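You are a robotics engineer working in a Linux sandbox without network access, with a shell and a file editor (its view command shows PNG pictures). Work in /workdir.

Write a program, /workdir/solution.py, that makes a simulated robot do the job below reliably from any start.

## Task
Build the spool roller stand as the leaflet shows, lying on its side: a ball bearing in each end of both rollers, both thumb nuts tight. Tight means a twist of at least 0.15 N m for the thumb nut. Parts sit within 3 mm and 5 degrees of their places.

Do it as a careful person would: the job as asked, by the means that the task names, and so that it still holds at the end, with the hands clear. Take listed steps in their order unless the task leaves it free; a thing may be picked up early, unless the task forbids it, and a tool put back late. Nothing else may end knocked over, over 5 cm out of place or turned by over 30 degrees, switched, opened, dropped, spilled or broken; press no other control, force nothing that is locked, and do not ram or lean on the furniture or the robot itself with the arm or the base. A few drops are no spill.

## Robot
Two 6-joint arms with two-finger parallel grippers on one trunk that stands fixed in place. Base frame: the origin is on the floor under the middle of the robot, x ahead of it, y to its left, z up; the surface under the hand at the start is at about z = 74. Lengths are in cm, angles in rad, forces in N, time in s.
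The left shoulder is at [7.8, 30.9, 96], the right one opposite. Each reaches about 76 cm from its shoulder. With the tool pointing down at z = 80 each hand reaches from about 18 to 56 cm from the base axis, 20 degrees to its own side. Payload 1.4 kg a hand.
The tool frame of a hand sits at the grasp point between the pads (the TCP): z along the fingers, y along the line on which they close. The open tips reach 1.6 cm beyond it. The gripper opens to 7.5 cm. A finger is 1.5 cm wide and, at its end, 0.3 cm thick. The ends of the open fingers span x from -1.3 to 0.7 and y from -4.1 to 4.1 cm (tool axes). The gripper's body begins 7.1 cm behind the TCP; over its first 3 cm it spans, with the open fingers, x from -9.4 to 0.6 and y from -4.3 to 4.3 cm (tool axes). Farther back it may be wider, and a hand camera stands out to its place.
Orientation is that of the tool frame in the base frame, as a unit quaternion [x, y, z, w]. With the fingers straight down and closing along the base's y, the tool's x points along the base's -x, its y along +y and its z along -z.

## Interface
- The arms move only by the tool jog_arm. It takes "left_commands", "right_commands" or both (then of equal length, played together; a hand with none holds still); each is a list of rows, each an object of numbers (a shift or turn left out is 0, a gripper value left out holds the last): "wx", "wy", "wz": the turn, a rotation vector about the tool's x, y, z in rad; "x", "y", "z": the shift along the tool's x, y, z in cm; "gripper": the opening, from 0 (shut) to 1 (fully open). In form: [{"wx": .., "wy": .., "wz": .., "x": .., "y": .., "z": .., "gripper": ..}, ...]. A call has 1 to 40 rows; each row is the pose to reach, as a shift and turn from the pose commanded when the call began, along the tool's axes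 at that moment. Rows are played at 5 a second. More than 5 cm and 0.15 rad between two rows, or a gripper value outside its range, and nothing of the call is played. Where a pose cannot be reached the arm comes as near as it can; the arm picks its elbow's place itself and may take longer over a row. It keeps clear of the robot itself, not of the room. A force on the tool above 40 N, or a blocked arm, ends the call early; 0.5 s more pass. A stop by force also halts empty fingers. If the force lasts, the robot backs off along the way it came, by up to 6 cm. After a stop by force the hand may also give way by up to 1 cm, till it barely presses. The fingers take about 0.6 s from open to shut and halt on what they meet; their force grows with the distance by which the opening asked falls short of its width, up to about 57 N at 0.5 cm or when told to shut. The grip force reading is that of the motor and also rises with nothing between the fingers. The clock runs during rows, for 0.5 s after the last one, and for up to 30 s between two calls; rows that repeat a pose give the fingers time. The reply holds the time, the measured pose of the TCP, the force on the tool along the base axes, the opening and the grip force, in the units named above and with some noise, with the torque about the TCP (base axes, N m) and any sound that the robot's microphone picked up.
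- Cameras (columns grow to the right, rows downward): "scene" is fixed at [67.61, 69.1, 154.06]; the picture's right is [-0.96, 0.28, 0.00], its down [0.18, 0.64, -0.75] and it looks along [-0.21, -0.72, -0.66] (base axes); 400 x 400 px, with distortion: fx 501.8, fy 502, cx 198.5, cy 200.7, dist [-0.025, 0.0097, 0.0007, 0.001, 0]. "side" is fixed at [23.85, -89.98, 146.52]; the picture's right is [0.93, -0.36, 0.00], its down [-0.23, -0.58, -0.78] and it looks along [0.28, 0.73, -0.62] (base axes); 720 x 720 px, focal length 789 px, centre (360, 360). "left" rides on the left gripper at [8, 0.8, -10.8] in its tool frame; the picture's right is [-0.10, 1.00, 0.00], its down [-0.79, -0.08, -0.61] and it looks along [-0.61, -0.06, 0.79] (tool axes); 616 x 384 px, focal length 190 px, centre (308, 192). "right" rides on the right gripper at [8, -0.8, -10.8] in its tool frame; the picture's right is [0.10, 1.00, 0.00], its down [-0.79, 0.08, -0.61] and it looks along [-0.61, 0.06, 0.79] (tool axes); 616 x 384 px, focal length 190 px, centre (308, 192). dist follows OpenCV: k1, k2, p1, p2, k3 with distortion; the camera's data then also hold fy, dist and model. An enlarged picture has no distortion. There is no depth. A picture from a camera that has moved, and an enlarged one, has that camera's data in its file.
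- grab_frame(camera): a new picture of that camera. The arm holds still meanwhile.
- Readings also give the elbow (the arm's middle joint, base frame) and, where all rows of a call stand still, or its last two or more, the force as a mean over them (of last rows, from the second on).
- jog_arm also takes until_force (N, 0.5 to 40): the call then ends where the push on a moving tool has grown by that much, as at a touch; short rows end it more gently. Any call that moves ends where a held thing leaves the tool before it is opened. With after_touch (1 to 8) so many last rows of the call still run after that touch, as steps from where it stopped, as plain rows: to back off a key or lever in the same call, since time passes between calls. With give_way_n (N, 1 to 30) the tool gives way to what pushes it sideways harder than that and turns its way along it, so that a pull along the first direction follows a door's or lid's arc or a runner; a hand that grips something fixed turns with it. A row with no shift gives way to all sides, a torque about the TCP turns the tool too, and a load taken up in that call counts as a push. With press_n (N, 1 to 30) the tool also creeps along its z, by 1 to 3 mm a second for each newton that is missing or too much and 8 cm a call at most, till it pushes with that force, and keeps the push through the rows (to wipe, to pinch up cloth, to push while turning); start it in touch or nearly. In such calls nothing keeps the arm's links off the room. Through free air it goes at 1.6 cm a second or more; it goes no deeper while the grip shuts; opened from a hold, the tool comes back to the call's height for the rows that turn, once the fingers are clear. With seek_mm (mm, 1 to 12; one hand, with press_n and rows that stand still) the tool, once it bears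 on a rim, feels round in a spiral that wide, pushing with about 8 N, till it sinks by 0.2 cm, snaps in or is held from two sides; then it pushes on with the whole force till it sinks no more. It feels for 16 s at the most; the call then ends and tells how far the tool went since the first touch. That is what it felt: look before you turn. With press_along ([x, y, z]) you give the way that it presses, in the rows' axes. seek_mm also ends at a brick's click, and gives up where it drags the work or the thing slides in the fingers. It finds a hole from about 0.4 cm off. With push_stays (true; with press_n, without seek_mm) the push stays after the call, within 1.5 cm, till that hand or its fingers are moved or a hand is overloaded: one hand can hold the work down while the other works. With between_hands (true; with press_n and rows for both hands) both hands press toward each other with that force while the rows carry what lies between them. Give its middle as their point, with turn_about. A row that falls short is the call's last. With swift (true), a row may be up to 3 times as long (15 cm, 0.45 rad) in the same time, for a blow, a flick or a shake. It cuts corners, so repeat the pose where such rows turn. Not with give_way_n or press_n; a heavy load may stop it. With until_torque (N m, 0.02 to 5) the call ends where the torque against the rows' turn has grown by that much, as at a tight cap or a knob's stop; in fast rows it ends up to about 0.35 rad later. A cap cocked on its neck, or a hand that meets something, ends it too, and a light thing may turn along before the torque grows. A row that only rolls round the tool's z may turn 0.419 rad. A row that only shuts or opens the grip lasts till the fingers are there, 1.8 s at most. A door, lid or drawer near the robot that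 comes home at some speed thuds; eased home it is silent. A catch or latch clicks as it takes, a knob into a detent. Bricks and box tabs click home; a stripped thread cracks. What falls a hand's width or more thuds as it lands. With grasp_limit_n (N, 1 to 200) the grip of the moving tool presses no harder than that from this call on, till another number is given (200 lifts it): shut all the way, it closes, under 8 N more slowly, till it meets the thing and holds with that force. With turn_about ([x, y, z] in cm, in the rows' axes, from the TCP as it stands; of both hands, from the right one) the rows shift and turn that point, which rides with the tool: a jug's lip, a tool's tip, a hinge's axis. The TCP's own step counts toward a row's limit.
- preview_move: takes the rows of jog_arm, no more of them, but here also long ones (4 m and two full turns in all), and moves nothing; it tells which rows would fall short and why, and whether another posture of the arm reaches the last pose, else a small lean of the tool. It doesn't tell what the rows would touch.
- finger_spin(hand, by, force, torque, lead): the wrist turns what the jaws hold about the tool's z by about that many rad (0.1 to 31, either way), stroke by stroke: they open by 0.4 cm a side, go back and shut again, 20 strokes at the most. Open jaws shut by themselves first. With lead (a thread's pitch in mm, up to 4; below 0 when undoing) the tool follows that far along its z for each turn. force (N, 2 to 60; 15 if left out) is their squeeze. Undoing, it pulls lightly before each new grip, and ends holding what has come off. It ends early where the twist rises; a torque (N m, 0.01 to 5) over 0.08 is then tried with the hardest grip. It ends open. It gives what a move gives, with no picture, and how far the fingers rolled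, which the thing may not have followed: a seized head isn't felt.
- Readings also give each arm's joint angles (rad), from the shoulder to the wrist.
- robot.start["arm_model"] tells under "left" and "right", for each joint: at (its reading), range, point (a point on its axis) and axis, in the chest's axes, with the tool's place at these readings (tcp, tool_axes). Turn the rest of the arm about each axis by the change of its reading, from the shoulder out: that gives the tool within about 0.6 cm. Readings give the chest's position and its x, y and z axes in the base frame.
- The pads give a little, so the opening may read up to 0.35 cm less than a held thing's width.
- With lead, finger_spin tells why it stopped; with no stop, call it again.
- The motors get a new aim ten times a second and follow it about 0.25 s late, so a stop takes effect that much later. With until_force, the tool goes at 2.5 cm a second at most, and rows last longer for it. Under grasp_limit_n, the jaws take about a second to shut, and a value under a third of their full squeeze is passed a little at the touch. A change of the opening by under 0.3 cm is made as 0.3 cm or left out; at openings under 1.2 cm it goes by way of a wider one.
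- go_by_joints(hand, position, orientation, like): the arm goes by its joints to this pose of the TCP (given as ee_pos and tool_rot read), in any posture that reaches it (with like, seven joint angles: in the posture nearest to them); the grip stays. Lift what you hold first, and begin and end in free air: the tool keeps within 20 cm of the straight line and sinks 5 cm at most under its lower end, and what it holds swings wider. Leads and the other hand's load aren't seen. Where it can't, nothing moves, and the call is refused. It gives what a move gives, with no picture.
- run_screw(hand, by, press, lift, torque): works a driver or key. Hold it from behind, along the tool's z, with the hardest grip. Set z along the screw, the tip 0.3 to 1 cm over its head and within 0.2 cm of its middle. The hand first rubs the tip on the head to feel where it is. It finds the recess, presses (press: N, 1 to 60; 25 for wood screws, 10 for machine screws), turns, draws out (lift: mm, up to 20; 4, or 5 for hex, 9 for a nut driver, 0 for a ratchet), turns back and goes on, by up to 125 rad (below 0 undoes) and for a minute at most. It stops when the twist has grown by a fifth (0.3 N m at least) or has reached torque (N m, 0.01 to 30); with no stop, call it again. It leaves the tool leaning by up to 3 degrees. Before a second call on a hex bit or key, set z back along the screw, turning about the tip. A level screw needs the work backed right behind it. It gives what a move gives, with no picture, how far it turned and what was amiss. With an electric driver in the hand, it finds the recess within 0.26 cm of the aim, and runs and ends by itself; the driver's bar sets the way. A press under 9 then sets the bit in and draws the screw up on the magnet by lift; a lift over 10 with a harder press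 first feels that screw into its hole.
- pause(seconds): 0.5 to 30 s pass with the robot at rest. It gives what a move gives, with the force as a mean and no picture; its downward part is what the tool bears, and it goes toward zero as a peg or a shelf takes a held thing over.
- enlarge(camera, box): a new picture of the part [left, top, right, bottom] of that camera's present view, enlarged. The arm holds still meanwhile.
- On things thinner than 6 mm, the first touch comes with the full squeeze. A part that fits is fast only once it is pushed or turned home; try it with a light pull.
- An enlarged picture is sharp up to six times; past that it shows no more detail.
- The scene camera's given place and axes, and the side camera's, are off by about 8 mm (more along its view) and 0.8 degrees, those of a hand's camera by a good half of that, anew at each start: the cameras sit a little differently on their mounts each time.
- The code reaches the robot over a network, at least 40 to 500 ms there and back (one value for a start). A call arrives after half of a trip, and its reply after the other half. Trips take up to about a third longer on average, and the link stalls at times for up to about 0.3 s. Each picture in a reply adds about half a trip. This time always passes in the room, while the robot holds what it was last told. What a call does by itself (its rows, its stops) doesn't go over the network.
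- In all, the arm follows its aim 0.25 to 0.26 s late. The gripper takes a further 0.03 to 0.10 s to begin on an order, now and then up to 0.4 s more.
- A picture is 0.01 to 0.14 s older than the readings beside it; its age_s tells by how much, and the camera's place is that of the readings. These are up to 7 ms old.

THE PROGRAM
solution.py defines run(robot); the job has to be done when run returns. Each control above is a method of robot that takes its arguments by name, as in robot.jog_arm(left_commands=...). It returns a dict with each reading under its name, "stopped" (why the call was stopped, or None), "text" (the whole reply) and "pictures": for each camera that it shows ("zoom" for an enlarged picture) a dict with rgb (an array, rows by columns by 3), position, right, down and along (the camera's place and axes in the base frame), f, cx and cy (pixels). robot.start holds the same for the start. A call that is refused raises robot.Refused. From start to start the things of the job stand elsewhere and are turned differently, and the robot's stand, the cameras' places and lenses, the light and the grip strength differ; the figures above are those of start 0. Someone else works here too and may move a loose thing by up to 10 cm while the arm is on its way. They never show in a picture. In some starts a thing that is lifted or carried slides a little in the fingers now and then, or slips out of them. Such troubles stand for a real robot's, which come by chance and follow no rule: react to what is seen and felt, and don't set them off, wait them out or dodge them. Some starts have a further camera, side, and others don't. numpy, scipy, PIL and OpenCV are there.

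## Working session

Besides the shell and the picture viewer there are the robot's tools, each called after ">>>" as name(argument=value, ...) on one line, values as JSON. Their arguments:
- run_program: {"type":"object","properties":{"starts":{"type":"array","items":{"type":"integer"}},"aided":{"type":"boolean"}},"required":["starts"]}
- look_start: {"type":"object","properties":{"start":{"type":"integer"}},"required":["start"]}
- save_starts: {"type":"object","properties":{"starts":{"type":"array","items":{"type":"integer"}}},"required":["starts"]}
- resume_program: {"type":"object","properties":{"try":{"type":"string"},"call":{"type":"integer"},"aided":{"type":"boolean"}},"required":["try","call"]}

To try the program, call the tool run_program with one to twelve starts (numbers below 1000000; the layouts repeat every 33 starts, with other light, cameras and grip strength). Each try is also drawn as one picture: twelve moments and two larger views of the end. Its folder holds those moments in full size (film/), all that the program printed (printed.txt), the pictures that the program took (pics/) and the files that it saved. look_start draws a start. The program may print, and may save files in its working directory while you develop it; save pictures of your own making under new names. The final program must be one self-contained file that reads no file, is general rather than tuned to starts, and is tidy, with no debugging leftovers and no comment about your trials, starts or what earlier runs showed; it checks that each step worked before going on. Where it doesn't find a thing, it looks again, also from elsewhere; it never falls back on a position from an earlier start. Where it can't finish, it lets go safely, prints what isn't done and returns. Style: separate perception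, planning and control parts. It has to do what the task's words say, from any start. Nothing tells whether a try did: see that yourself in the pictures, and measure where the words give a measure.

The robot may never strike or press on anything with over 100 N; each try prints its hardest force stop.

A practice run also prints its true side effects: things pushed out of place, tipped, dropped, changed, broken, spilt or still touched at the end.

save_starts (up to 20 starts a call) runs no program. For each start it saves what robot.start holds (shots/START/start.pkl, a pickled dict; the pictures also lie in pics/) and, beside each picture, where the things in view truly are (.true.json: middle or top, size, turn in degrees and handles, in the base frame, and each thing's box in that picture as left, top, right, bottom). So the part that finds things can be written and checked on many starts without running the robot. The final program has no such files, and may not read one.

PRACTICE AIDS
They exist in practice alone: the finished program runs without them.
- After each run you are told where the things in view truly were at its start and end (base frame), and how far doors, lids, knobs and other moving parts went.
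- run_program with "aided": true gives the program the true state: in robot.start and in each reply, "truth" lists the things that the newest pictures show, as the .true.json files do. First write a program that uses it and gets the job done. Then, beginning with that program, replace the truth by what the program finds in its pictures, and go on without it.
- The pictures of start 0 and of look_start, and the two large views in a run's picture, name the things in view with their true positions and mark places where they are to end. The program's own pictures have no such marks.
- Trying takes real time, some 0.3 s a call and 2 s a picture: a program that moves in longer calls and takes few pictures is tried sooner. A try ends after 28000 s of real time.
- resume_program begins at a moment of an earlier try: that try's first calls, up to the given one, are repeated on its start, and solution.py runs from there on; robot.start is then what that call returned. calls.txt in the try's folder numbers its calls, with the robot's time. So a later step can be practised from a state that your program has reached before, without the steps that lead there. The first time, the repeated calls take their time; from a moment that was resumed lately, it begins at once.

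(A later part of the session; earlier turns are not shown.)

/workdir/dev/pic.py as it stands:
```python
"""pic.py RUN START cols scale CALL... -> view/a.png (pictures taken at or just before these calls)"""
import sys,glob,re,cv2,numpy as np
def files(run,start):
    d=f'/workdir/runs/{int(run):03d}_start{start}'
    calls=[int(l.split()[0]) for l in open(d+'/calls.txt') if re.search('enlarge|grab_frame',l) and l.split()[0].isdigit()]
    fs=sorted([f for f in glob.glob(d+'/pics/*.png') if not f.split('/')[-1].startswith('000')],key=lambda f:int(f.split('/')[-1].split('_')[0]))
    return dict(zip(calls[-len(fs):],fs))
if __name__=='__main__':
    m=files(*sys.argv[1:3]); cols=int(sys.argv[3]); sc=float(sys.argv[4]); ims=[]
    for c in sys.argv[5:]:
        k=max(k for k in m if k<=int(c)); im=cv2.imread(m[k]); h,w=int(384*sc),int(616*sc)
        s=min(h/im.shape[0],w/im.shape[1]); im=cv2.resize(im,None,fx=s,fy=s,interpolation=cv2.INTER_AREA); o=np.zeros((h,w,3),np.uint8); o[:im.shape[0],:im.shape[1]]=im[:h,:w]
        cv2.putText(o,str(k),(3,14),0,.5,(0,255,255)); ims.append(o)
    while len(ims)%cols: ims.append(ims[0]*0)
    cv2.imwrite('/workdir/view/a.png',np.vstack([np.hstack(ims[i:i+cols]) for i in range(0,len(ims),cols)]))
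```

>>> run_program(starts=[341,357,340,345,330,331,332,333,334,335,336,337], aided=true)

```text
start 341: the program ran to its end; ended at 1331 s after 489 calls; force stops 0; side effects: none; picture: runs/041_start341/film.png
truly, at the start (base frame, cm): axle plate middle [44.0, 6.4, 79.0], turned -171.0 degrees; ball bearing middle [42.0, 30.4, 75.9], turned -80.0 degrees; flanged roller middle [30.8, 14.2, 77.7], turned -15.0 degrees; ball bearing middle [43.8, 20.2, 75.9], turned -80.0 degrees; ball bearing middle [42.9, 25.3, 75.9], turned -80.0 degrees; flanged roller middle [39.8, 45.1, 77.7], turned 54.0 degrees; ball bearing middle [44.7, 15.0, 75.9], turned -80.0 degrees; cross brace middle [33.9, -27.6, 79.0], turned -68.0 degrees; side plate middle [47.0, -15.5, 75.6], turned -83.0 degrees; thumb nut middle [23.6, -31.8, 74.7], turned 28.0 degrees; thumb nut middle [40.0, -1.8, 74.7], turned -71.0 degrees; peg board middle [43.3, 22.7, 75.1], turned -80.0 degrees; plate rest middle [47.0, -15.5, 74.6], turned -83.0 degrees; brace holder middle [33.9, -27.6, 74.6], turned -68.0 degrees; leaflet middle [66.0, 12.0, 87.3], turned -96.0 degrees
truly, at the end (base frame, cm): axle plate middle [35.2, -8.8, 79.0], turned 105.0 degrees; ball bearing middle [33.9, -3.8, 82.1], turned -165.0 degrees; flanged roller middle [36.6, -13.8, 78.7], turned 29.0 degrees; ball bearing middle [36.6, -13.9, 75.3], turned -95.0 degrees; ball bearing middle [33.9, -3.8, 75.3], turned -154.0 degrees; flanged roller middle [33.9, -3.9, 78.7], turned -26.0 degrees; ball bearing middle [36.6, -13.8, 82.1], turned -75.0 degrees; cross brace middle [35.2, -8.9, 78.6], turned -75.0 degrees; side plate middle [35.3, -8.9, 82.9], turned -74.0 degrees; thumb nut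 middle [36.6, -13.8, 84.0], turned 26.0 degrees; thumb nut middle [33.8, -3.8, 84.0], turned 78.0 degrees; brace holder middle [34.1, -27.5, 74.6], turned -68.0 degrees; peg board middle [43.6, 22.8, 75.1], turned -80.0 degrees; plate rest middle [47.0, -15.5, 74.6], turned -83.0 degrees
counted 9.30 ([83.3, 84.7], 25.0) [34.27 -9.48] -75
== checkpoint end call 489 t=1331.2 cpu=80
DONE

start 357: the program ran to its end; ended at 1209 s after 492 calls; force stops 0; side effects: none; picture: runs/041_start357/film.png
truly, at the start (base frame, cm): axle plate middle [41.7, 12.3, 79.0], turned -22.0 degrees; ball bearing middle [31.2, 42.5, 75.9], turned -76.0 degrees; flanged roller middle [44.8, 22.5, 77.7], turned 29.0 degrees; ball bearing middle [33.7, 32.5, 75.9], turned -76.0 degrees; ball bearing middle [32.4, 37.5, 75.9], turned -76.0 degrees; flanged roller middle [53.4, 38.8, 77.7], turned 73.0 degrees; ball bearing middle [35.0, 27.4, 75.9], turned -76.0 degrees; cross brace middle [30.6, -19.0, 79.0], turned -67.0 degrees; side plate middle [44.1, -12.5, 75.6], turned -129.0 degrees; thumb nut middle [57.9, -4.5, 74.7], turned -91.0 degrees; thumb nut middle [38.3, -1.5, 74.7], turned -74.0 degrees; peg board middle [33.1, 35.0, 75.1], turned -76.0 degrees; brace holder middle [30.6, -19.0, 74.6], turned -67.0 degrees; plate rest middle [44.1, -12.5, 74.6], turned -129.0 degrees; leaflet middle [72.0, 16.7, 87.3], turned -92.0 degrees
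truly, at the end (base frame, cm): axle plate middle [36.6, 11.9, 79.0], turned -88.0 degrees; ball bearing middle [36.8, 6.7, 82.1], turned -124.0 degrees; flanged roller middle [36.8, 6.7, 78.7], turned -4.0 degrees; ball bearing middle [36.4, 17.1, 82.1], turned -89.0 degrees; ball bearing middle [36.4, 17.1, 75.3], turned -130.0 degrees; flanged roller middle [36.5, 17.0, 78.7], turned 1.0 degrees; ball bearing middle [36.8, 6.7, 75.3], turned -112.0 degrees; cross brace middle [36.6, 11.9, 78.6], turned -88.0 degrees; side plate middle [36.6, 11.9, 82.9], turned -89.0 degrees; thumb nut middle [36.8, 6.7, 84.0], turned 8.0 degrees; thumb nut middle [36.4, 17.1, 84.0], turned -70.0 degrees; peg board middle [33.5, 35.1, 75.1], turned -75.0 degrees; brace holder middle [30.8, -18.9, 74.6], turned -67.0 degrees; plate rest middle [44.1, -12.5, 74.6], turned -129.0 degrees
counted 9.30 ([83.3, 84.8], -72.0) [36.32 11.49] 94
== checkpoint end call 492 t=1208.7 cpu=88
DONE

start 340: the program ran to its end; ended at 1281 s after 497 calls; force stops 0; side effects: none; picture: runs/041_start340/film.png
truly, at the start (base frame, cm): axle plate middle [35.2, -3.3, 79.0], turned -61.0 degrees; ball bearing middle [34.7, 32.8, 75.9], turned -97.0 degrees; flanged roller middle [53.5, 11.5, 77.7], turned 169.0 degrees; ball bearing middle [33.4, 22.5, 75.9], turned -97.0 degrees; ball bearing middle [34.1, 27.6, 75.9], turned -97.0 degrees; flanged roller middle [44.8, 36.3, 77.7], turned 14.0 degrees; ball bearing middle [32.8, 17.3, 75.9], turned -97.0 degrees; cross brace middle [54.8, -34.5, 79.0], turned -63.0 degrees; side plate middle [52.1, -19.5, 75.6], turned -88.0 degrees; thumb nut middle [38.3, -20.5, 74.7], turned -29.0 degrees; thumb nut middle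 [27.4, -18.8, 74.7], turned 50.0 degrees; peg board middle [33.7, 25.1, 75.1], turned -97.0 degrees; plate rest middle [52.1, -19.5, 74.6], turned -88.0 degrees
truly, at the end (base frame, cm): axle plate middle [40.4, 0.3, 79.0], turned -88.0 degrees; ball bearing middle [40.2, 5.5, 82.1], turned -136.0 degrees; flanged roller middle [40.6, -4.9, 78.7], turned 143.0 degrees; ball bearing middle [40.2, 5.5, 75.3], turned -117.0 degrees; ball bearing middle [40.6, -4.9, 82.1], turned -157.0 degrees; flanged roller middle [40.3, 5.5, 78.7], turned -62.0 degrees; ball bearing middle [40.6, -4.9, 75.3], turned -69.0 degrees; cross brace middle [40.4, 0.3, 78.6], turned -88.0 degrees; side plate middle [40.4, 0.3, 82.9], turned -89.0 degrees; thumb nut middle [40.6, -4.9, 84.0], turned 77.0 degrees; thumb nut middle [40.2, 5.5, 84.0], turned 159.0 degrees; peg board middle [34.0, 25.2, 75.1], turned -97.0 degrees; brace holder middle [54.9, -34.5, 74.6], turned -63.0 degrees; plate rest middle [52.1, -19.5, 74.6], turned -88.0 degrees
counted 9.30 ([83.3, 84.7], 158.0) [39.49  0.08] 91
== checkpoint end call 497 t=1280.5 cpu=77
DONE

start 345: the program ran to its end; ended at 1354 s after 487 calls; force stops 0; side effects: none; picture: runs/041_start345/film.png
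truly, at the start (base frame, cm): axle plate middle [50.4, 6.5, 79.0], turned -68.0 degrees; ball bearing middle [32.2, 31.0, 75.9], turned -105.0 degrees; flanged roller middle [39.8, 13.0, 77.7], turned -91.0 degrees; ball bearing middle [29.5, 21.0, 75.9], turned -105.0 degrees; ball bearing middle [30.8, 26.0, 75.9], turned -105.0 degrees; flanged roller middle [33.7, 42.1, 77.7], turned -14.0 degrees; ball bearing middle [28.2, 15.9, 75.9], turned -105.0 degrees; cross brace middle [46.4, -35.4, 79.0], turned -58.0 degrees; side plate middle [46.2, -19.1, 75.6], turned -111.0 degrees; thumb nut middle [27.0, 6.2, 74.7], turned 169.0 degrees; thumb nut middle [34.9, -25.6, 74.7], turned 23.0 degrees; peg board middle [30.2, 23.5, 75.1], turned -105.0 degrees; plate rest middle [46.2, -19.1, 74.6], turned -111.0 degrees; brace holder middle [46.4, -35.4, 74.6], turned -58.0 degrees; leaflet middle [70.5, -8.5, 87.3], turned -97.0 degrees
truly, at the end (base frame, cm): axle plate middle [39.5, -3.4, 79.0], turned -99.0 degrees; ball bearing middle [40.3, 1.7, 75.3], turned -173.0 degrees; flanged roller middle [38.7, -8.5, 78.7], turned -120.0 degrees; ball bearing middle [38.7, -8.5, 82.1], turned -92.0 degrees; ball bearing middle [40.3, 1.8, 82.1], turned -114.0 degrees; flanged roller middle [40.3, 1.7, 78.7], turned -114.0 degrees; ball bearing middle [38.7, -8.5, 75.3], turned 178.0 degrees; cross brace middle [39.5, -3.4, 78.6], turned -99.0 degrees; side plate middle [39.5, -3.4, 82.9], turned -100.0 degrees; thumb nut middle [40.3, 1.8, 84.0], turned -99.0 degrees; thumb nut middle [38.6, -8.5, 84.0], turned 123.0 degrees; brace holder middle [46.5, -35.4, 74.6], turned -58.0 degrees; peg board middle [30.5, 23.5, 75.1], turned -106.0 degrees; plate rest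 middle [46.2, -19.1, 74.6], turned -111.0 degrees
ounted 9.30 ([83.3, 84.7], -100.0) [38.88 -4.05] 81
== checkpoint end call 487 t=1354.2 cpu=77
DONE

start 330: the program ran to its end; ended at 1271 s after 508 calls; force stops 0; side effects: none; picture: runs/041_start330/film.png
truly, at the start (base frame, cm): axle plate middle [65.6, 0.0, 79.0], turned -108.0 degrees; ball bearing middle [43.6, 20.1, 75.9], turned -89.0 degrees; flanged roller middle [54.1, 12.5, 77.7], turned -86.0 degrees; ball bearing middle [43.8, 9.7, 75.9], turned -89.0 degrees; ball bearing middle [43.7, 14.9, 75.9], turned -89.0 degrees; flanged roller middle [57.4, 19.4, 77.7], turned 95.0 degrees; ball bearing middle [43.9, 4.5, 75.9], turned -89.0 degrees; cross brace middle [37.6, -35.3, 79.0], turned -110.0 degrees; side plate middle [53.7, -29.2, 75.6], turned -95.0 degrees; thumb nut middle [33.9, -12.6, 74.7], turned 112.0 degrees; thumb nut middle [60.2, -56.3, 74.7], turned -28.0 degrees; brace holder middle [37.6, -35.3, 74.6], turned -110.0 degrees; plate rest middle [53.7, -29.2, 74.6], turned -95.0 degrees; peg board middle [43.7, 12.3, 75.1], turned -89.0 degrees
truly, at the end (base frame, cm): axle plate middle [37.5, 1.0, 79.0], turned -93.0 degrees; ball bearing middle [37.8, 6.3, 75.3], turned -123.0 degrees; flanged roller middle [37.3, -4.2, 78.7], turned -109.0 degrees; ball bearing middle [37.3, -4.2, 82.1], turned -51.0 degrees; ball bearing middle [37.3, -4.2, 75.3], turned -114.0 degrees; flanged roller middle [37.8, 6.3, 78.7], turned 38.0 degrees; ball bearing middle [37.8, 6.3, 82.1], turned -59.0 degrees; cross brace middle [37.5, 1.0, 78.6], turned -92.0 degrees; side plate middle [37.5, 1.0, 82.9], turned -93.0 degrees; thumb nut middle [37.3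, -4.2, 84.0], turned -177.0 degrees; thumb nut middle [37.8, 6.2, 84.0], turned 80.0 degrees; brace holder middle [38.0, -35.5, 74.6], turned -110.0 degrees; plate rest middle [53.7, -29.2, 74.6], turned -95.0 degrees
64 counted 9.30 ([83.3, 84.7], 79.0) [38.7 -0. ] 87
== checkpoint end call 508 t=1270.7 cpu=86
DONE

start 331: the program ran to its end; ended at 1209 s after 505 calls; force stops 0; side effects: none; picture: runs/041_start331/film.png
truly, at the start (base frame, cm): axle plate middle [45.8, -1.2, 79.0], turned 13.0 degrees; ball bearing middle [32.3, 25.4, 75.9], turned -72.0 degrees; flanged roller middle [48.7, 15.5, 77.7], turned -127.0 degrees; ball bearing middle [35.5, 15.5, 75.9], turned -72.0 degrees; ball bearing middle [33.9, 20.5, 75.9], turned -72.0 degrees; flanged roller middle [57.1, 20.7, 77.7], turned -55.0 degrees; ball bearing middle [37.1, 10.6, 75.9], turned -72.0 degrees; cross brace middle [41.7, -41.1, 79.0], turned -100.0 degrees; side plate middle [43.8, -15.6, 75.6], turned -88.0 degrees; thumb nut middle [53.2, -10.9, 74.7], turned -5.0 degrees; thumb nut middle [27.9, -13.6, 74.7], turned 0.0 degrees; peg board middle [34.7, 18.0, 75.1], turned -72.0 degrees; plate rest middle [43.8, -15.6, 74.6], turned -88.0 degrees; brace holder middle [41.7, -41.1, 74.6], turned -100.0 degrees
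truly, at the end (base frame, cm): axle plate middle [37.2, -3.4, 79.0], turned 80.0 degrees; ball bearing middle [36.3, -8.5, 82.1], turned -100.0 degrees; flanged roller middle [38.1, 1.7, 78.7], turned -168.0 degrees; ball bearing middle [38.1, 1.7, 75.3], turned -140.0 degrees; ball bearing middle [38.1, 1.8, 82.1], turned -78.0 degrees; flanged roller middle [36.3, -8.5, 78.7], turned -103.0 degrees; ball bearing middle [36.3, -8.5, 75.3], turned -81.0 degrees; cross brace middle [37.2, -3.4, 78.6], turned -100.0 degrees; side plate middle [37.2, -3.4, 82.9], turned -101.0 degrees; thumb nut middle [36.3, -8.5, 84.0], turned 82.0 degrees; thumb nut middle [38.1, 1.8, 84.0], turned 89.0 degrees; brace holder middle [41.8, -41.2, 74.6], turned -100.0 degrees; peg board middle [35.0, 17.9, 75.1], turned -72.0 degrees; plate rest middle [43.8, -15.6, 74.6], turned -88.0 degrees
se from this posture; short by 0.0 cm and 0.07 rad)
== checkpoint end call 505 t=1208.6 cpu=84
DONE

start 332: the program ran to its end; ended at 1312 s after 486 calls; force stops 0; side effects: none; picture: runs/041_start332/film.png
truly, at the start (base frame, cm): axle plate middle [57.0, 27.1, 79.0], turned 0.0 degrees; ball bearing middle [33.9, 22.4, 75.9], turned -75.0 degrees; flanged roller middle [61.6, 2.8, 77.7], turned -108.0 degrees; ball bearing middle [36.6, 12.4, 75.9], turned -75.0 degrees; ball bearing middle [35.2, 17.4, 75.9], turned -75.0 degrees; flanged roller middle [45.1, 32.5, 77.7], turned -6.0 degrees; ball bearing middle [38.0, 7.4, 75.9], turned -75.0 degrees; cross brace middle [59.8, -38.9, 79.0], turned -119.0 degrees; side plate middle [56.0, -22.9, 75.6], turned -73.0 degrees; thumb nut middle [55.4, -6.3, 74.7], turned -71.0 degrees; thumb nut middle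 [38.4, -40.2, 74.7], turned -88.0 degrees; peg board middle [35.9, 14.9, 75.1], turned -75.0 degrees; plate rest middle [56.0, -22.9, 74.6], turned -73.0 degrees
truly, at the end (base frame, cm): axle plate middle [36.8, -7.7, 79.0], turned -93.0 degrees; ball bearing middle [37.1, -2.6, 82.1], turned -125.0 degrees; flanged roller middle [36.4, -13.0, 78.7], turned -72.0 degrees; ball bearing middle [37.1, -2.6, 75.3], turned -135.0 degrees; ball bearing middle [36.4, -12.9, 82.1], turned -109.0 degrees; flanged roller middle [37.1, -2.6, 78.7], turned -66.0 degrees; ball bearing middle [36.4, -12.9, 75.3], turned -124.0 degrees; cross brace middle [36.8, -7.8, 78.6], turned -94.0 degrees; side plate middle [36.8, -7.8, 82.9], turned 87.0 degrees; thumb nut middle [37.1, -2.6, 84.0], turned -6.0 degrees; thumb nut middle [36.4, -12.9, 84.0], turned 38.0 degrees; peg board middle [36.2, 15.0, 75.1], turned -74.0 degrees; brace holder middle [60.4, -39.0, 74.6], turned -119.0 degrees; plate rest middle [56.0, -22.9, 74.6], turned -73.0 degrees
counted 9.30 ([83.3, 84.8], 37.0) [37.12 -7.7 ] -93
== checkpoint end call 486 t=1311.6 cpu=81
DONE

start 333: the program ran to its end; ended at 1563 s after 650 calls; force stops 0; side effects: none; picture: runs/041_start333/film.png
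truly, at the start (base frame, cm): axle plate middle [53.2, 7.8, 79.0], turned 81.0 degrees; ball bearing middle [47.6, 35.5, 75.9], turned -58.0 degrees; flanged roller middle [38.9, 28.7, 77.7], turned -164.0 degrees; ball bearing middle [53.1, 26.7, 75.9], turned -58.0 degrees; ball bearing middle [50.4, 31.1, 75.9], turned -58.0 degrees; flanged roller middle [39.5, 44.8, 77.7], turned 55.0 degrees; ball bearing middle [55.9, 22.3, 75.9], turned -58.0 degrees; cross brace middle [40.3, -16.7, 79.0], turned -87.0 degrees; side plate middle [51.0, -10.0, 75.6], turned -109.0 degrees; thumb nut middle [62.2, -8.2, 74.7], turned -56.0 degrees; thumb nut middle [38.4, 9.8, 74.7], turned 40.0 degrees; brace holder middle [40.3, -16.7, 74.6], turned -87.0 degrees; peg board middle [51.7, 28.9, 75.1], turned -58.0 degrees; plate rest middle [51.0, -10.0, 74.6], turned -109.0 degrees
truly, at the end (base frame, cm): axle plate middle [38.0, -3.3, 79.0], turned 91.0 degrees; ball bearing middle [38.1, -8.5, 75.3], turned -101.0 degrees; flanged roller middle [38.1, -8.5, 78.7], turned 148.0 degrees; ball bearing middle [37.8, 1.9, 75.3], turned -170.0 degrees; ball bearing middle [38.1, -8.5, 82.1], turned -113.0 degrees; flanged roller middle [37.9, 1.9, 78.7], turned 155.0 degrees; ball bearing middle [37.8, 1.9, 82.1], turned 92.0 degrees; cross brace middle [37.9, -3.3, 78.6], turned -89.0 degrees; side plate middle [37.9, -3.3, 82.9], turned -89.0 degrees; thumb nut middle [37.8, 1.9, 84.0], turned 77.0 degrees; thumb nut middle [38.1, -8.5, 84.0], turned 168.0 degrees; brace holder middle [40.4, -16.7, 74.6], turned -87.0 degrees; peg board middle [51.9, 28.9, 75.1], turned -58.0 degrees
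counted 9.30 ([83.3, 84.7], 76.0) [37.6  -3.96] 90
== checkpoint end call 650 t=1563.3 cpu=113
DONE

start 334: the program ran to its end; ended at 865 s after 374 calls; force stops 0; side effects: none; picture: runs/041_start334/film.png
truly, at the start (base frame, cm): axle plate middle [46.9, -9.0, 79.0], turned -89.0 degrees; ball bearing middle [37.0, 25.1, 75.9], turned -108.0 degrees; flanged roller middle [39.3, 1.9, 77.7], turned -72.0 degrees; ball bearing middle [33.9, 15.2, 75.9], turned -108.0 degrees; ball bearing middle [35.4, 20.2, 75.9], turned -108.0 degrees; flanged roller middle [50.8, 23.5, 77.7], turned -59.0 degrees; ball bearing middle [32.3, 10.3, 75.9], turned -108.0 degrees; cross brace middle [30.5, -36.2, 79.0], turned -57.0 degrees; side plate middle [56.9, -27.5, 75.6], turned -110.0 degrees; thumb nut middle [44.9, -36.0, 74.7], turned 9.0 degrees; thumb nut middle [32.3, -22.4, 74.7], turned 27.0 degrees; brace holder middle [30.5, -36.2, 74.6], turned -57.0 degrees; peg board middle [34.6, 17.7, 75.1], turned -108.0 degrees; plate rest middle [56.9, -27.5, 74.6], turned -110.0 degrees
truly, at the end (base frame, cm): axle plate middle [41.0, -1.1, 79.0], turned -97.0 degrees; ball bearing middle [40.4, -6.3, 82.1], turned -161.0 degrees; flanged roller middle [40.3, -6.3, 78.7], turned -62.0 degrees; ball bearing middle [41.7, 4.0, 75.3], turned -127.0 degrees; ball bearing middle [41.6, 4.0, 82.1], turned -151.0 degrees; flanged roller middle [41.6, 4.0, 78.7], turned -132.0 degrees; ball bearing middle [40.4, -6.3, 75.3], turned -159.0 degrees; cross brace middle [41.0, -1.1, 78.6], turned -97.0 degrees; side plate middle [61.0, -27.5, 75.2], turned -105.0 degrees; thumb nut middle [44.9, -36.0, 74.7], turned 9.0 degrees; thumb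 nut middle [32.3, -22.4, 74.7], turned 27.0 degrees; peg board middle [34.7, 17.8, 75.1], turned -108.0 degrees; leaflet middle [70.8, 4.4, 87.3], turned -85.0 degrees; plate rest middle [56.3, -27.4, 74.6], turned -105.0 degrees; brace holder middle [30.8, -36.3, 74.6], turned -57.0 degrees
  raise Trouble(f"no hand can take the {shape.name}")
sol.Trouble: no hand can take the side plate

start 335: the program ran to its end; ended at 1353 s after 596 calls; force stops 0; side effects: none; picture: runs/041_start335/film.png
truly, at the start (base frame, cm): axle plate middle [40.2, -22.0, 79.0], turned 127.0 degrees; ball bearing middle [44.6, 22.0, 75.9], turned -106.0 degrees; flanged roller middle [55.5, 2.5, 77.7], turned -153.0 degrees; ball bearing middle [41.7, 12.0, 75.9], turned -106.0 degrees; ball bearing middle [43.2, 17.0, 75.9], turned -106.0 degrees; flanged roller middle [46.2, 45.0, 77.7], turned -51.0 degrees; ball bearing middle [40.3, 7.0, 75.9], turned -106.0 degrees; cross brace middle [54.5, -34.7, 79.0], turned -85.0 degrees; side plate middle [55.7, -20.7, 75.6], turned -92.0 degrees; thumb nut middle [39.2, -6.4, 74.7], turned 64.0 degrees; thumb nut middle [46.1, -38.1, 74.7], turned -74.0 degrees; peg board middle [42.4, 14.5, 75.1], turned -106.0 degrees; brace holder middle [54.5, -34.7, 74.6], turned -85.0 degrees
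truly, at the end (base frame, cm): axle plate middle [48.3, -5.5, 79.0], turned 93.0 degrees; ball bearing middle [48.0, -0.4, 75.3], turned -177.0 degrees; flanged roller middle [48.5, -10.7, 78.7], turned -117.0 degrees; ball bearing middle [48.6, -10.7, 82.1], turned -146.0 degrees; ball bearing middle [48.0, -0.4, 82.1], turned -147.0 degrees; flanged roller middle [48.1, -0.3, 78.7], turned -117.0 degrees; ball bearing middle [48.5, -10.8, 75.3], turned -165.0 degrees; cross brace middle [48.3, -5.5, 78.6], turned -87.0 degrees; side plate middle [48.3, -5.5, 82.9], turned -88.0 degrees; thumb nut middle [48.0, -0.4, 84.0], turned 97.0 degrees; thumb nut middle [48.6, -10.7, 84.0], turned 66.0 degrees; brace holder middle [54.6, -34.7, 74.6], turned -85.0 degrees; peg board middle [42.8, 14.6, 75.1], turned -106.0 degrees
 counted 9.30 ([83.3, 84.7], 96.0) [47.62 -5.44] 93
== checkpoint end call 596 t=1352.5 cpu=99
DONE

start 336: the program ran to its end; ended at 1309 s after 526 calls; force stops 0; side effects: none; picture: runs/041_start336/film.png
truly, at the start (base frame, cm): axle plate middle [55.8, 4.4, 79.0], turned -8.0 degrees; ball bearing middle [30.0, 30.3, 75.9], turned -85.0 degrees; flanged roller middle [56.6, 16.5, 77.7], turned -83.0 degrees; ball bearing middle [30.9, 19.9, 75.9], turned -85.0 degrees; ball bearing middle [30.4, 25.1, 75.9], turned -85.0 degrees; flanged roller middle [39.1, 28.0, 77.7], turned 159.0 degrees; ball bearing middle [31.4, 14.7, 75.9], turned -85.0 degrees; cross brace middle [43.7, -37.1, 79.0], turned -58.0 degrees; side plate middle [55.3, -22.8, 75.6], turned -74.0 degrees; thumb nut middle [48.1, -7.2, 74.7], turned -32.0 degrees; thumb nut middle [30.5, 2.2, 74.7], turned 5.0 degrees; peg board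 middle [30.7, 22.5, 75.1], turned -85.0 degrees; brace holder middle [43.7, -37.1, 74.6], turned -58.0 degrees; plate rest middle [55.3, -22.8, 74.6], turned -74.0 degrees
truly, at the end (base frame, cm): axle plate middle [41.8, 0.0, 79.0], turned -97.0 degrees; ball bearing middle [42.4, 5.2, 82.1], turned -67.0 degrees; flanged roller middle [42.5, 5.2, 78.7], turned -129.0 degrees; ball bearing middle [42.4, 5.2, 75.3], turned -96.0 degrees; ball bearing middle [41.1, -5.1, 82.1], turned -97.0 degrees; flanged roller middle [41.2, -5.1, 78.7], turned 108.0 degrees; ball bearing middle [41.1, -5.1, 75.3], turned -61.0 degrees; cross brace middle [41.8, 0.0, 78.6], turned -97.0 degrees; side plate middle [41.8, 0.1, 82.9], turned 82.0 degrees; thumb nut middle [42.4, 5.2, 84.0], turned 102.0 degrees; thumb nut middle [41.1, -5.1, 84.0], turned 37.0 degrees; brace holder middle [43.7, -37.1, 74.6], turned -58.0 degrees; peg board middle [30.9, 22.4, 75.1], turned -85.0 degrees; plate rest middle [55.3, -22.8, 74.6], turned -74.0 degrees
counted 9.30 ([83.3, 84.7], 101.0) [41.03 -0.12] 83
== checkpoint end call 526 t=1308.7 cpu=84
DONE

start 337: the program ran to its end; ended at 1446 s after 498 calls; force stops 0; side effects: none; picture: runs/041_start337/film.png
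truly, at the start (base frame, cm): axle plate middle [42.7, 3.6, 79.0], turned -98.0 degrees; ball bearing middle [31.5, 29.5, 75.9], turned -88.0 degrees; flanged roller middle [50.8, 8.2, 77.7], turned -83.0 degrees; ball bearing middle [31.8, 19.1, 75.9], turned -88.0 degrees; ball bearing middle [31.6, 24.3, 75.9], turned -88.0 degrees; flanged roller middle [31.7, 40.5, 77.7], turned 83.0 degrees; ball bearing middle [32.0, 13.9, 75.9], turned -88.0 degrees; cross brace middle [31.9, -34.5, 79.0], turned -110.0 degrees; side plate middle [45.1, -14.9, 75.6], turned -71.0 degrees; thumb nut middle [23.7, -32.1, 74.7], turned -74.0 degrees; thumb nut middle [34.6, -25.0, 74.7], turned -133.0 degrees; peg board middle [31.7, 21.7, 75.1], turned -88.0 degrees; plate rest middle [45.1, -14.9, 74.6], turned -71.0 degrees; brace holder middle [31.9, -34.5, 74.6], turned -110.0 degrees; leaflet middle [70.0, -4.7, 87.3], turned -86.0 degrees
truly, at the end (base frame, cm): axle plate middle [35.2, -1.1, 79.0], turned -100.0 degrees; ball bearing middle [34.4, -6.2, 82.1], turned -125.0 degrees; flanged roller middle [36.2, 4.0, 78.7], turned -129.0 degrees; ball bearing middle [36.1, 4.0, 75.3], turned -72.0 degrees; ball bearing middle [36.2, 4.0, 82.1], turned -130.0 degrees; flanged roller middle [34.4, -6.2, 78.7], turned 5.0 degrees; ball bearing middle [34.4, -6.2, 75.3], turned -68.0 degrees; cross brace middle [35.2, -1.1, 78.6], turned -100.0 degrees; side plate middle [35.2, -1.1, 82.9], turned -101.0 degrees; thumb nut middle [36.1, 4.0, 84.0], turned -18.0 degrees; thumb nut middle [34.3, -6.2, 84.0], turned -29.0 degrees; brace holder middle [32.1, -34.5, 74.6], turned -110.0 degrees; peg board middle [32.0, 21.7, 75.1], turned -88.0 degrees; plate rest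 middle [45.1, -14.9, 74.6], turned -71.0 degrees
counted 9.30 ([83.3, 84.7], -19.0) [34.94 -1.28] 80
== checkpoint end call 498 t=1445.5 cpu=81
DONE
```

```bash
cd /workdir && for s in 341 357 340 345 330 331 332 333 335 336 337; do echo "== $s"; grep -E "TROUBLE|RECOVER|search|forget|found|STOPPED|REAIM|TAMP|ODD|LAG|short by" runs/041_start$s/log.txt | cut -c1-170; done
```

```text
== 341
  forget [154] roller [30.01 13.72 74.02]
  TROUBLE [154] Missing the roller is not where it was < locate reach_for pick fetch
  RECOVER [154] False
  search [161] roller [30.01 13.72 74.02]
  found roller [23.94 14.42 74.  ]
== 357
  forget [303] thumb nut [58.07 -4.51 73.99]
  TROUBLE [303] Missing the thumb nut is not where it was < locate reach_for pick fetch
  RECOVER [303] False
  search [310] thumb nut [58.07 -4.51 73.99]
  found thumb nut [51.24 -6.71 74.  ]
== 340
   LAG [47] right True {'aloft': np.True_} [  8.  19. -35.  44.  29.  23.] [  3.  11. -16.  18.  17.  13.]
   LAG [237] left True {'gain': 0.5} [  1.   8. -32.  12.   3.   1.] [  0.   4. -17.   3.   3.   3.]
== 345
== 330
   LAG [52] right True {'aloft': np.True_} [  7.  -1.   7. -59.   5.  18.] [  2.   1.   5. -34.   3.  11.]
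== 331
   [74] jog_arm STOPPED: stopped in row 7 (left hand): the held thing left the tool; the commanded pose is now the measured one
  TROUBLE [74] Trouble the bearing has left the fingers < check_load send follow slide to insert
  RECOVER [74] False
   [497] jog_arm: left hand out of reach, approached as far as the arm can: row 1 (row 1: the arm can't take that pose from this posture; short by 0.0 cm and 0.07 rad)
== 332
   LAG [123] right True {'gain': 1.0} [  2.  13. -48.  26.   4.  -1.] [  1.   4. -16.   1.   6.   3.]
   LAG [269] right True {'aloft': np.True_} [  1.  10. -17.  37.   8.  18.] [  1.   9. -11.  16.   6.  12.]
== 333
  search [39] roller [45.  0. 74.]
  found roller [39.43 28.5  73.99]
   [79] jog_arm STOPPED: stopped in row 11 (left hand): the held thing left the tool; the commanded pose is now the measured one
  TROUBLE [79] Trouble the bearing has left the fingers < check_load send follow arrive travel approach
  RECOVER [79] False
  search [87] bearing [52.86 10.57 86.28]
  ODD 118 bearing [54.98 17.   75.1 ] ('EDGEWISE_BEARING', array([54.69, 17.23, 75.  ]), 1) 6s
  found bearing [54.61 17.17 74.  ]
   [272] jog_arm STOPPED: stopped in row 7 (left hand): the held thing left the tool; the commanded pose is now the measured one
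  TROUBLE [272] Trouble the roller has left the fingers < check_load send follow arrive travel approach
  RECOVER [272] False
  search [280] roller [41.31 43.69 86.16]
  found roller [49.62 49.77 74.  ]
   LAG [372] left True {'aloft': np.True_} [  3.  12. -17.  28.  14.  22.] [  2.   9. -11.  11.  10.  12.]
   REAIM [-0.65 -0.67 -1.11]
   LAG [571] left True {'gain': 1.0} [  1.  20. -18.   5.   6.   3.] [  1.  16. -16.   3.   8.   5.]
== 335
   LAG [118] left True {'gain': 0.5} [ -1.   7. -24.  11.  -1.  -1.] [ -1.   5. -17.   5.   3.   3.]
   REAIM [-0.9  -0.94 -1.52]
   LAG [544] left True {} [  3.   7. -27.  10.  14.  10.] [  3.   7. -17.   4.  14.  12.]
== 336
  search [34] roller [45.  0. 74.]
   LAG [36] left True {'aloft': np.True_} [  6.  13. -45.  18.  10.  13.] [  1.   6. -22.   5.   6.   9.]
  found roller [38.62 28.49 74.  ]
   LAG [304] right True {'aloft': np.True_} [ -1.   8. -39.  17.   6.   9.] [  1.   4. -18.   6.   8.   9.]
   LAG [441] left True {'aloft': np.True_} [ -1. -42.  76. -67.  10.  28.] [  1. -18.  37. -37.  10.  16.]
== 337
  forget [378] thumb nut [ 23.89 -32.5   74.  ]
  TROUBLE [378] Missing the thumb nut is not where it was < locate reach_for pick relay
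  RECOVER [378] False
  search [385] thumb nut [ 23.89 -32.5   74.  ]
  found thumb nut [ 23.92 -32.53  74.  ]
```

```bash
cd /workdir && W=190 dev/lg 41 334 9 9 f | head -90
```

```text
STEP 9 fitting a side plate
  pick SIDE_PLATE-> [261] side plate right at [55.63 -27.8 75.2] tilt 10 course 69 cost 0.0
   LAG [263] right True {'aloft': np.True_} [0. 10. -7. 32. 6. 1.] [2. 5. -3. 13. 10. 5.]
   fit 188 [264] side plate 216/216 at [55.85 -27.88 75.28] d [0.01 -0.23 0.08] [-0.34 0.21 -0.02] sd [0.25 0.25 0.22]
   fit 189 [266] side plate 216/216 at [55.5 -27.87 75.06] d [-0.12 0.1 -0.14] [0.1 0.13 -0.03] sd [0.27 0.26 0.17]
   fit 190 [269] side plate 213/216 at [55.59 -27.84 75.15] d [-0.01 -0. -0.05] [-0.11 -0.1 0.03] sd [0.15 0.13 0.12]
   pick miss [0.59 0.39 0.66 -0.16 0.48 -0.09] F[-5.4, -1.1, 0.2] w6.74
   fit 191 [272] side plate 182/182 at [55.55 -27.94 77.51] d [-0.05 0. -0.] [-0.44 0.02 -0.15] sd [0.3 0.04 0.3]
   in hand [0.09 0.05 0.74 -0.44 -0.46 -0.26] F[0.9, 0.1, -2.1] w4.9
   NEW [273] side plate [61.0, -27.5, 75.2] y-105 t18
   [273] jog_arm STOPPED: stopped in row 7 (right hand): the held thing left the tool; the commanded pose is now the measured one
  TROUBLE [273] Trouble the side plate has left the fingers < check_load send follow arrive travel approach
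  RECOVER [273] False
   fit 192 [281] axle plate 665/749 at [33.05 -9.17 74.01] d [0.25 0.44 0.] [-0.08 0.05 0.1] sd [0.45 0.51 0.14]
  stand at [281] [33.04 -9.19 74.01] 106
  search [281] side plate [55.26 -26.64 86.47]
   truth: [([34.1, -9.3, 79.0], 0), ([61.0, -27.5, 75.2], 18), ([56.3, -27.4, 74.6], 0)]
   fit 193 [283] thumb nut 74/ 74 at [43.59 -36.15 73.96] d [-0.1 -0.04 -0.04] [-0.36 0.11 0.01] sd [0.24 0.25 0.31]
   fit 194 [283] plate 105/161 at [58.98 -27.59 75.09] d [0.21 0.63 0.49] [-0.08 0.01 3.88] sd [1.02 1.01 0.62]
   fit 195 [284] plate 74/161 at [58.64 -27.43 75.63] d [0.24 1.01 1.03] [-0.06 -0.02 3.85] sd [1.02 1.01 0.62]
   fit 196 [286] plate 135/175 at [60.84 -27.31 72.11] d [1.11 -1.02 -2.49] [0.42 0.09 3.74] sd [1.05 1.04 0.64]
   fit 197 [287] plate 119/176 at [61.09 -27.15 71.61] d [1.34 -1.21 -2.99] [0.42 0.08 3.76] sd [1.05 1.04 0.64]
   fit 198 [289] thumb nut 86/ 86 at [43.56 -36.62 73.41] d [-0.41 0.31 -0.59] [-0.58 -0.5 -0.05] sd [0.28 0.3 0.31]
   fit 199 [289] plate 85/166 at [59.95 -27.81 74.59] d [0.33 -0.36 -0.01] [0.03 0.01 10.26] sd [1.02 1.01 0.62]
   LAG [296] right True {'aloft': np.True_} [3. 27. -23. 34. 8. 4.] [2. 11. -11. 14. 6. 6.]
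  ODD 200 side plate [59.34 -28.36 75.1] ('SIDE_PLATE', array([59.9 , -27.81, 75.31]), 18) 14s
   truth: [([34.1, -9.3, 79.0], 0), ([61.0, -27.5, 75.2], 18), ([56.3, -27.4, 74.6], 0)]
   fit 201 [299] side plate 216/216 at [59.76 -27.95 74.8] d [0.17 0.07 -0.11] [-0.22 -0.32 -0.44] sd [0.44 0.38 0.4]
  TROUBLE [299] Trouble no hand can take the side plate < relay fetch place fit attempt drive run
  RECOVER [299] False
   fit 202 [306] axle plate 658/761 at [33.02 -9.18 74.03] d [-0.01 -0. 0.02] [-0.04 0.1 0.05] sd [0.38 0.4 0.14]
  stand at [306] [33. -9.15 74.01] 106
  pick -> [306] axle plate right at [33. -9.15 74.01] tilt 10 course 46 cost 0.0
   fit 203 [310] axle plate 601/660 at [33.01 -9.11 73.99] d [0.03 -0.02 -0.02] [0.07 -0.21 -0.03] sd [0.28 0.32 0.14]
   fit 204 [313] axle plate 545/599 at [33.02 -9.18 73.99] d [0. 0.03 -0.02] [0.14 -0.07 0.18] sd [0.14 0.17 0.11]
   pick miss [-0.08 0. -0.91 0.16 0.05 0.31] F[0.1, -0.8, 0.8] w3.4
   fit 205 [316] axle plate 511/557 at [33.21 -9.41 76.59] d [-0.01 0.03 0.07] [0.11 0.14 -0.08] sd [0.49 0.85 0.39]
   in hand [-0.07 0.48 -0.18 0.07 0.11 0.25] F[1.2, -0.2, -4.3] w0.67
  set down [(array([40., -1.]), 82)]
   fit 206 [320] axle plate 514/554 at [40.07 -0.93 76.32] d [-0.02 0.02 0.] [0.11 0.16 -0.02] sd [0.49 0.84 0.39]
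   NEW [321] axle plate [41.0, -1.1, 80.1] y-97 t0
   NEW [321] cross brace [41.0, -1.1, 79.7] y-97 t0
   NEW [322] flanged roller [40.3, -6.3, 78.7] y-62 t0
   NEW [322] ball bearing [41.7, 4.0, 75.3] y-127 t0
   NEW [322] flanged roller [41.6, 4.0, 78.7] y-132 t0
   NEW [322] ball bearing [40.4, -6.3, 75.3] y-159 t0
   fit 207 [325] axle plate 619/670 at [40.17 -0.93 74.05] d [0.08 -0.09 0.05] [-0.11 -0.28 0.05] sd [0.42 0.46 0.23]
  TROUBLE [325] Trouble no hand can take the side plate < relay fetch place fit attempt drive run
  RECOVER [325] True
   fit 208 [332] axle plate 582/636 at [40.12 -1.09 74.04] d [-0.05 -0.06 0.04] [0.17 0.11 -0.26] sd [0.41 0.41 0.17]
  stand at [332] [40.19 -1.02 74.] 82
  TROUBLE [332] Trouble no hand can take the side plate < relay fetch place fit attempt drive run
  RECOVER [332] False
   fit 209 [339] axle plate 607/661 at [40.13 -1.06 73.98] d [-0.04 0.06 -0.02] [0.01 0.09 -0.01] sd [0.4 0.4 0.17]
  stand at [339] [40.15 -1.02 74.] 82
  TROUBLE [339] Trouble no hand can take the side plate < relay fetch place fit attempt drive run
  RECOVER [339] False
   fit 210 [346] axle plate 583/635 at [40.17 -1.08 74.05] d [-0.06 -0.03 0.04] [-0.02 0.08 0.08] sd [0.4 0.4 0.17]
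  stand at [346] [40.17 -1.03 74.] 82
  TROUBLE [346] Trouble no hand can take the side plate < relay fetch place fit attempt drive run
  RECOVER [346] True
   fit 211 [353] axle plate 613/660 at [40.09 -1.07 73.97] d [-0.05 0.08 -0.03] [0.16 0.1 -0.07] sd [0.4 0.4 0.17]
  stand at [353] [40.18 -1.03 74.] 82
  TROUBLE [353] Trouble no hand can take the side plate < relay fetch place fit attempt drive run
  RECOVER [353] False
   fit 212 [360] axle plate 601/652 at [40.12 -1.06 73.98] d [-0.04 0.05 -0.02] [0.06 0.09 0.09] sd [0.4 0.4 0.17]
  stand at [360] [40.17 -1.02 74.] 82
  TROUBLE [360] Trouble no hand can take the side plate < relay fetch place fit attempt drive run
  RECOVER [360] False
   fit 213 [367] axle plate 569/620 at [40.15 -1.04 74.07] d [-0.02 0.01 0.06] [0.02 -0.07 -0.13] sd [0.4 0.4 0.17]
  stand at [367] [40.16 -1.06 74.] 82
  TROUBLE [367] Trouble no hand can take the side plate < relay fetch place fit attempt drive run
  RECOVER [367] True
   fit 214 [374] axle plate 602/650 at [40.12 -1.05 74.04] d [0. 0.04 0.04] [-0.01 0.02 0.] sd [0.39 0.4 0.17]
  stand at [374] [40.13 -1.04 74.] 82
  TROUBLE [374] Trouble no hand can take the side plate < relay fetch place fit attempt drive run
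         ^^^^^
                 ~~~~~~~~~~^^^^^^
                                                      ~~~~~~~~~~^
        seat.shape, lambda thing: self.planner.transfer(thing, seat.goal(stand), seat.rises))
        ^^^^^^^^^^^^^^^^^^^^^^^^^^^^^^^^^^^^^^^^^^^^^^^^^^^^^^^^^^^^^^^^^^^^^^^^^^^^^^^^^^^^^
sol.Trouble: no hand can take the side plate
```

```bash
cd /workdir && ls runs/041_start334 runs/041_start334/f | head -60; python3 dev/pic.py 41 334 3 1 293 296 299
```

```text
runs/041_start334:
calls.txt
ck_00.pkl
ck_01.pkl
ck_02.pkl
ck_03.pkl
ck_04.pkl
ck_05.pkl
ck_06.pkl
ck_07.pkl
ck_08.pkl
ck_09.pkl
f
film
film.png
log.txt
pics
printed.txt
solution.py

runs/041_start334/f:
004_roller.jpg
005.pkl
006.pkl
007.pkl
008.pkl
015.pkl
016.pkl
017.pkl
018.pkl
019.pkl
021.pkl
021_thumb.jpg
030.pkl
038.pkl
038_thumb.jpg
042.pkl
042_thumb.jpg
048.pkl
050.pkl
051.pkl
054.pkl
062.pkl
064.pkl
065.pkl
066.pkl
067.pkl
073.pkl
081.pkl
143_roller.jpg
145_roller.jpg
150_roller.jpg
191_trouble.jpg
195.pkl
195_plate.jpg
197_plate.jpg
199.pkl
201_trouble.jpg
207_trouble.jpg
208_trouble.jpg
```

View /workdir/view/a.png

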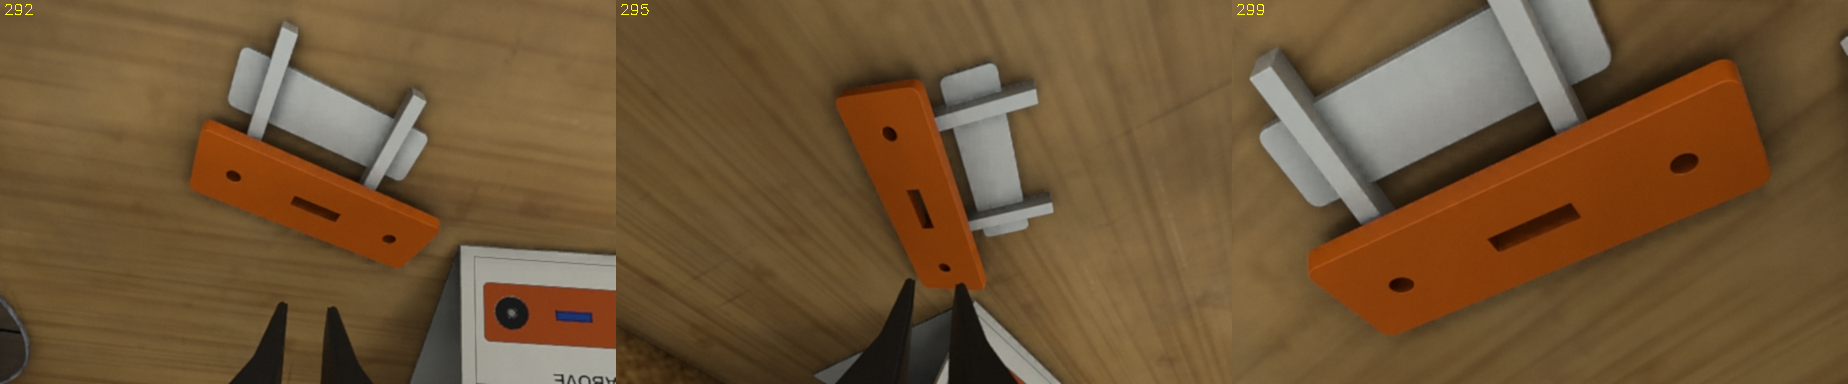

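```bash
cd /workdir && for f in runs/0{26,27,28,29,30,31,33,34,35,37,41}_start*/log.txt; do [ -f $f ] && grep -B1 -E "has left the fingers" $f | grep -E "STOPPED|TROUBLE" | sed -e 's/jog_arm STOPPED: stopped in//; s/the held thing.*//; s/Trouble the//; s/has left the fingers < check_load send//; s/TROUBLE//' | tr -d '\n' | sed "s|^|$(echo $f | cut -d/ -f2) |; s/$/\n/" ; done | cut -c1-260; ls -d runs/0{26,27,28,29,30,31,33,34,35,37,41}_start* 2>/dev/null | wc -l; cat dev/slips.py | head -30
```

```text
026_start6    [115] Dropped('the bearing has left the fingers')
027_start6    [147]  row 28 (right hand):    [147]  cross brace  follow arrive travel approach insert
030_start19    [242]  row 8 (left hand):    [242]  roller  follow arrive travel come_down set_down
030_start22    [271]  row 9 (right hand):    [271]  side plate  follow arrive travel approach insert
030_start6    [220]  row 14 (left hand):    [220]  bearing  follow arrive travel approach insert
035_start132    [300]  row 13 (right hand):    [300]  thumb nut  follow arrive travel park
035_start139    [151]  row 13 (left hand):    [151]  roller  follow arrive travel approach
035_start140    [163]  row 8 (right hand):    [163]  roller  follow slide rise pick
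037_start211    [47]  row 15 (right hand):    [47]  axle plate  follow arrive travel come_down   [66]  row 7 (right hand):    [66]  axle plate  follow arrive travel come_down
037_start213    [178]  row 7 (left hand):    [178]  roller  follow arrive travel approach
041_start331    [74]  row 7 (left hand):    [74]  bearing  follow slide to insert
041_start333    [79]  row 11 (left hand):    [79]  bearing  follow arrive travel approach   [272]  row 7 (left hand):    [272]  roller  follow arrive travel approach
041_start334    [273]  row 7 (right hand):    [273]  side plate  follow arrive travel approach
68
import sys,re,glob,numpy as np
for f in sorted(glob.glob(f'/workdir/runs/{int(sys.argv[1]):03d}_start*/log.txt')):
    held=None; out=[]; step=0; first=False
    calls={int(l.split()[0]):float(l.split()[1]) for l in open(f.replace('log.txt','calls.txt')) if l[0].isdigit()}
    for l in open(f):
        if l.startswith('STEP'): step=int(l.split()[1]); held=None
        m=re.match(r'  pick \[(\d+)\] (.*?) (left|right)',l)
        if m: held=None; want=m[2]
        if 'pick miss' in l: held=want; t0=None
        if 'on stand' in l or 'stroke' in l: held=None
        m=re.match(r'   fit +\d+ \[(\d+)\] (.{10}) +(\d+)/ *(\d+) at \[(.*?)\] d \[(.*?)\] \[(.*?)\]',l)
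        if m and held and m[2].strip()==held[:10].strip():
            d=np.array(m[6].split(),float); a=np.array(m[7].split(),float); t=calls.get(int(m[1]),0); t0=t0 or t
            if np.abs(d).max()>.17 or np.abs(a).max()>1.6: out.append(f"s{step} {held} +{t-t0:.0f}s {m[3]}/{m[4]} {(d*10).round().astype(int).tolist()} {a.round().astype(int).tolist()}")
        if 'has left the fingers' in l and 'TROUBLE' in l: out.append(f"s{step} DROP {held} +{calls.get(int(re.search(r'\[(\d+)\]',l)[1]),0)-(t0 or 0):.0f}s"); held=None
    print(f.split('/')[-2],'; '.join(out[:9]))
```

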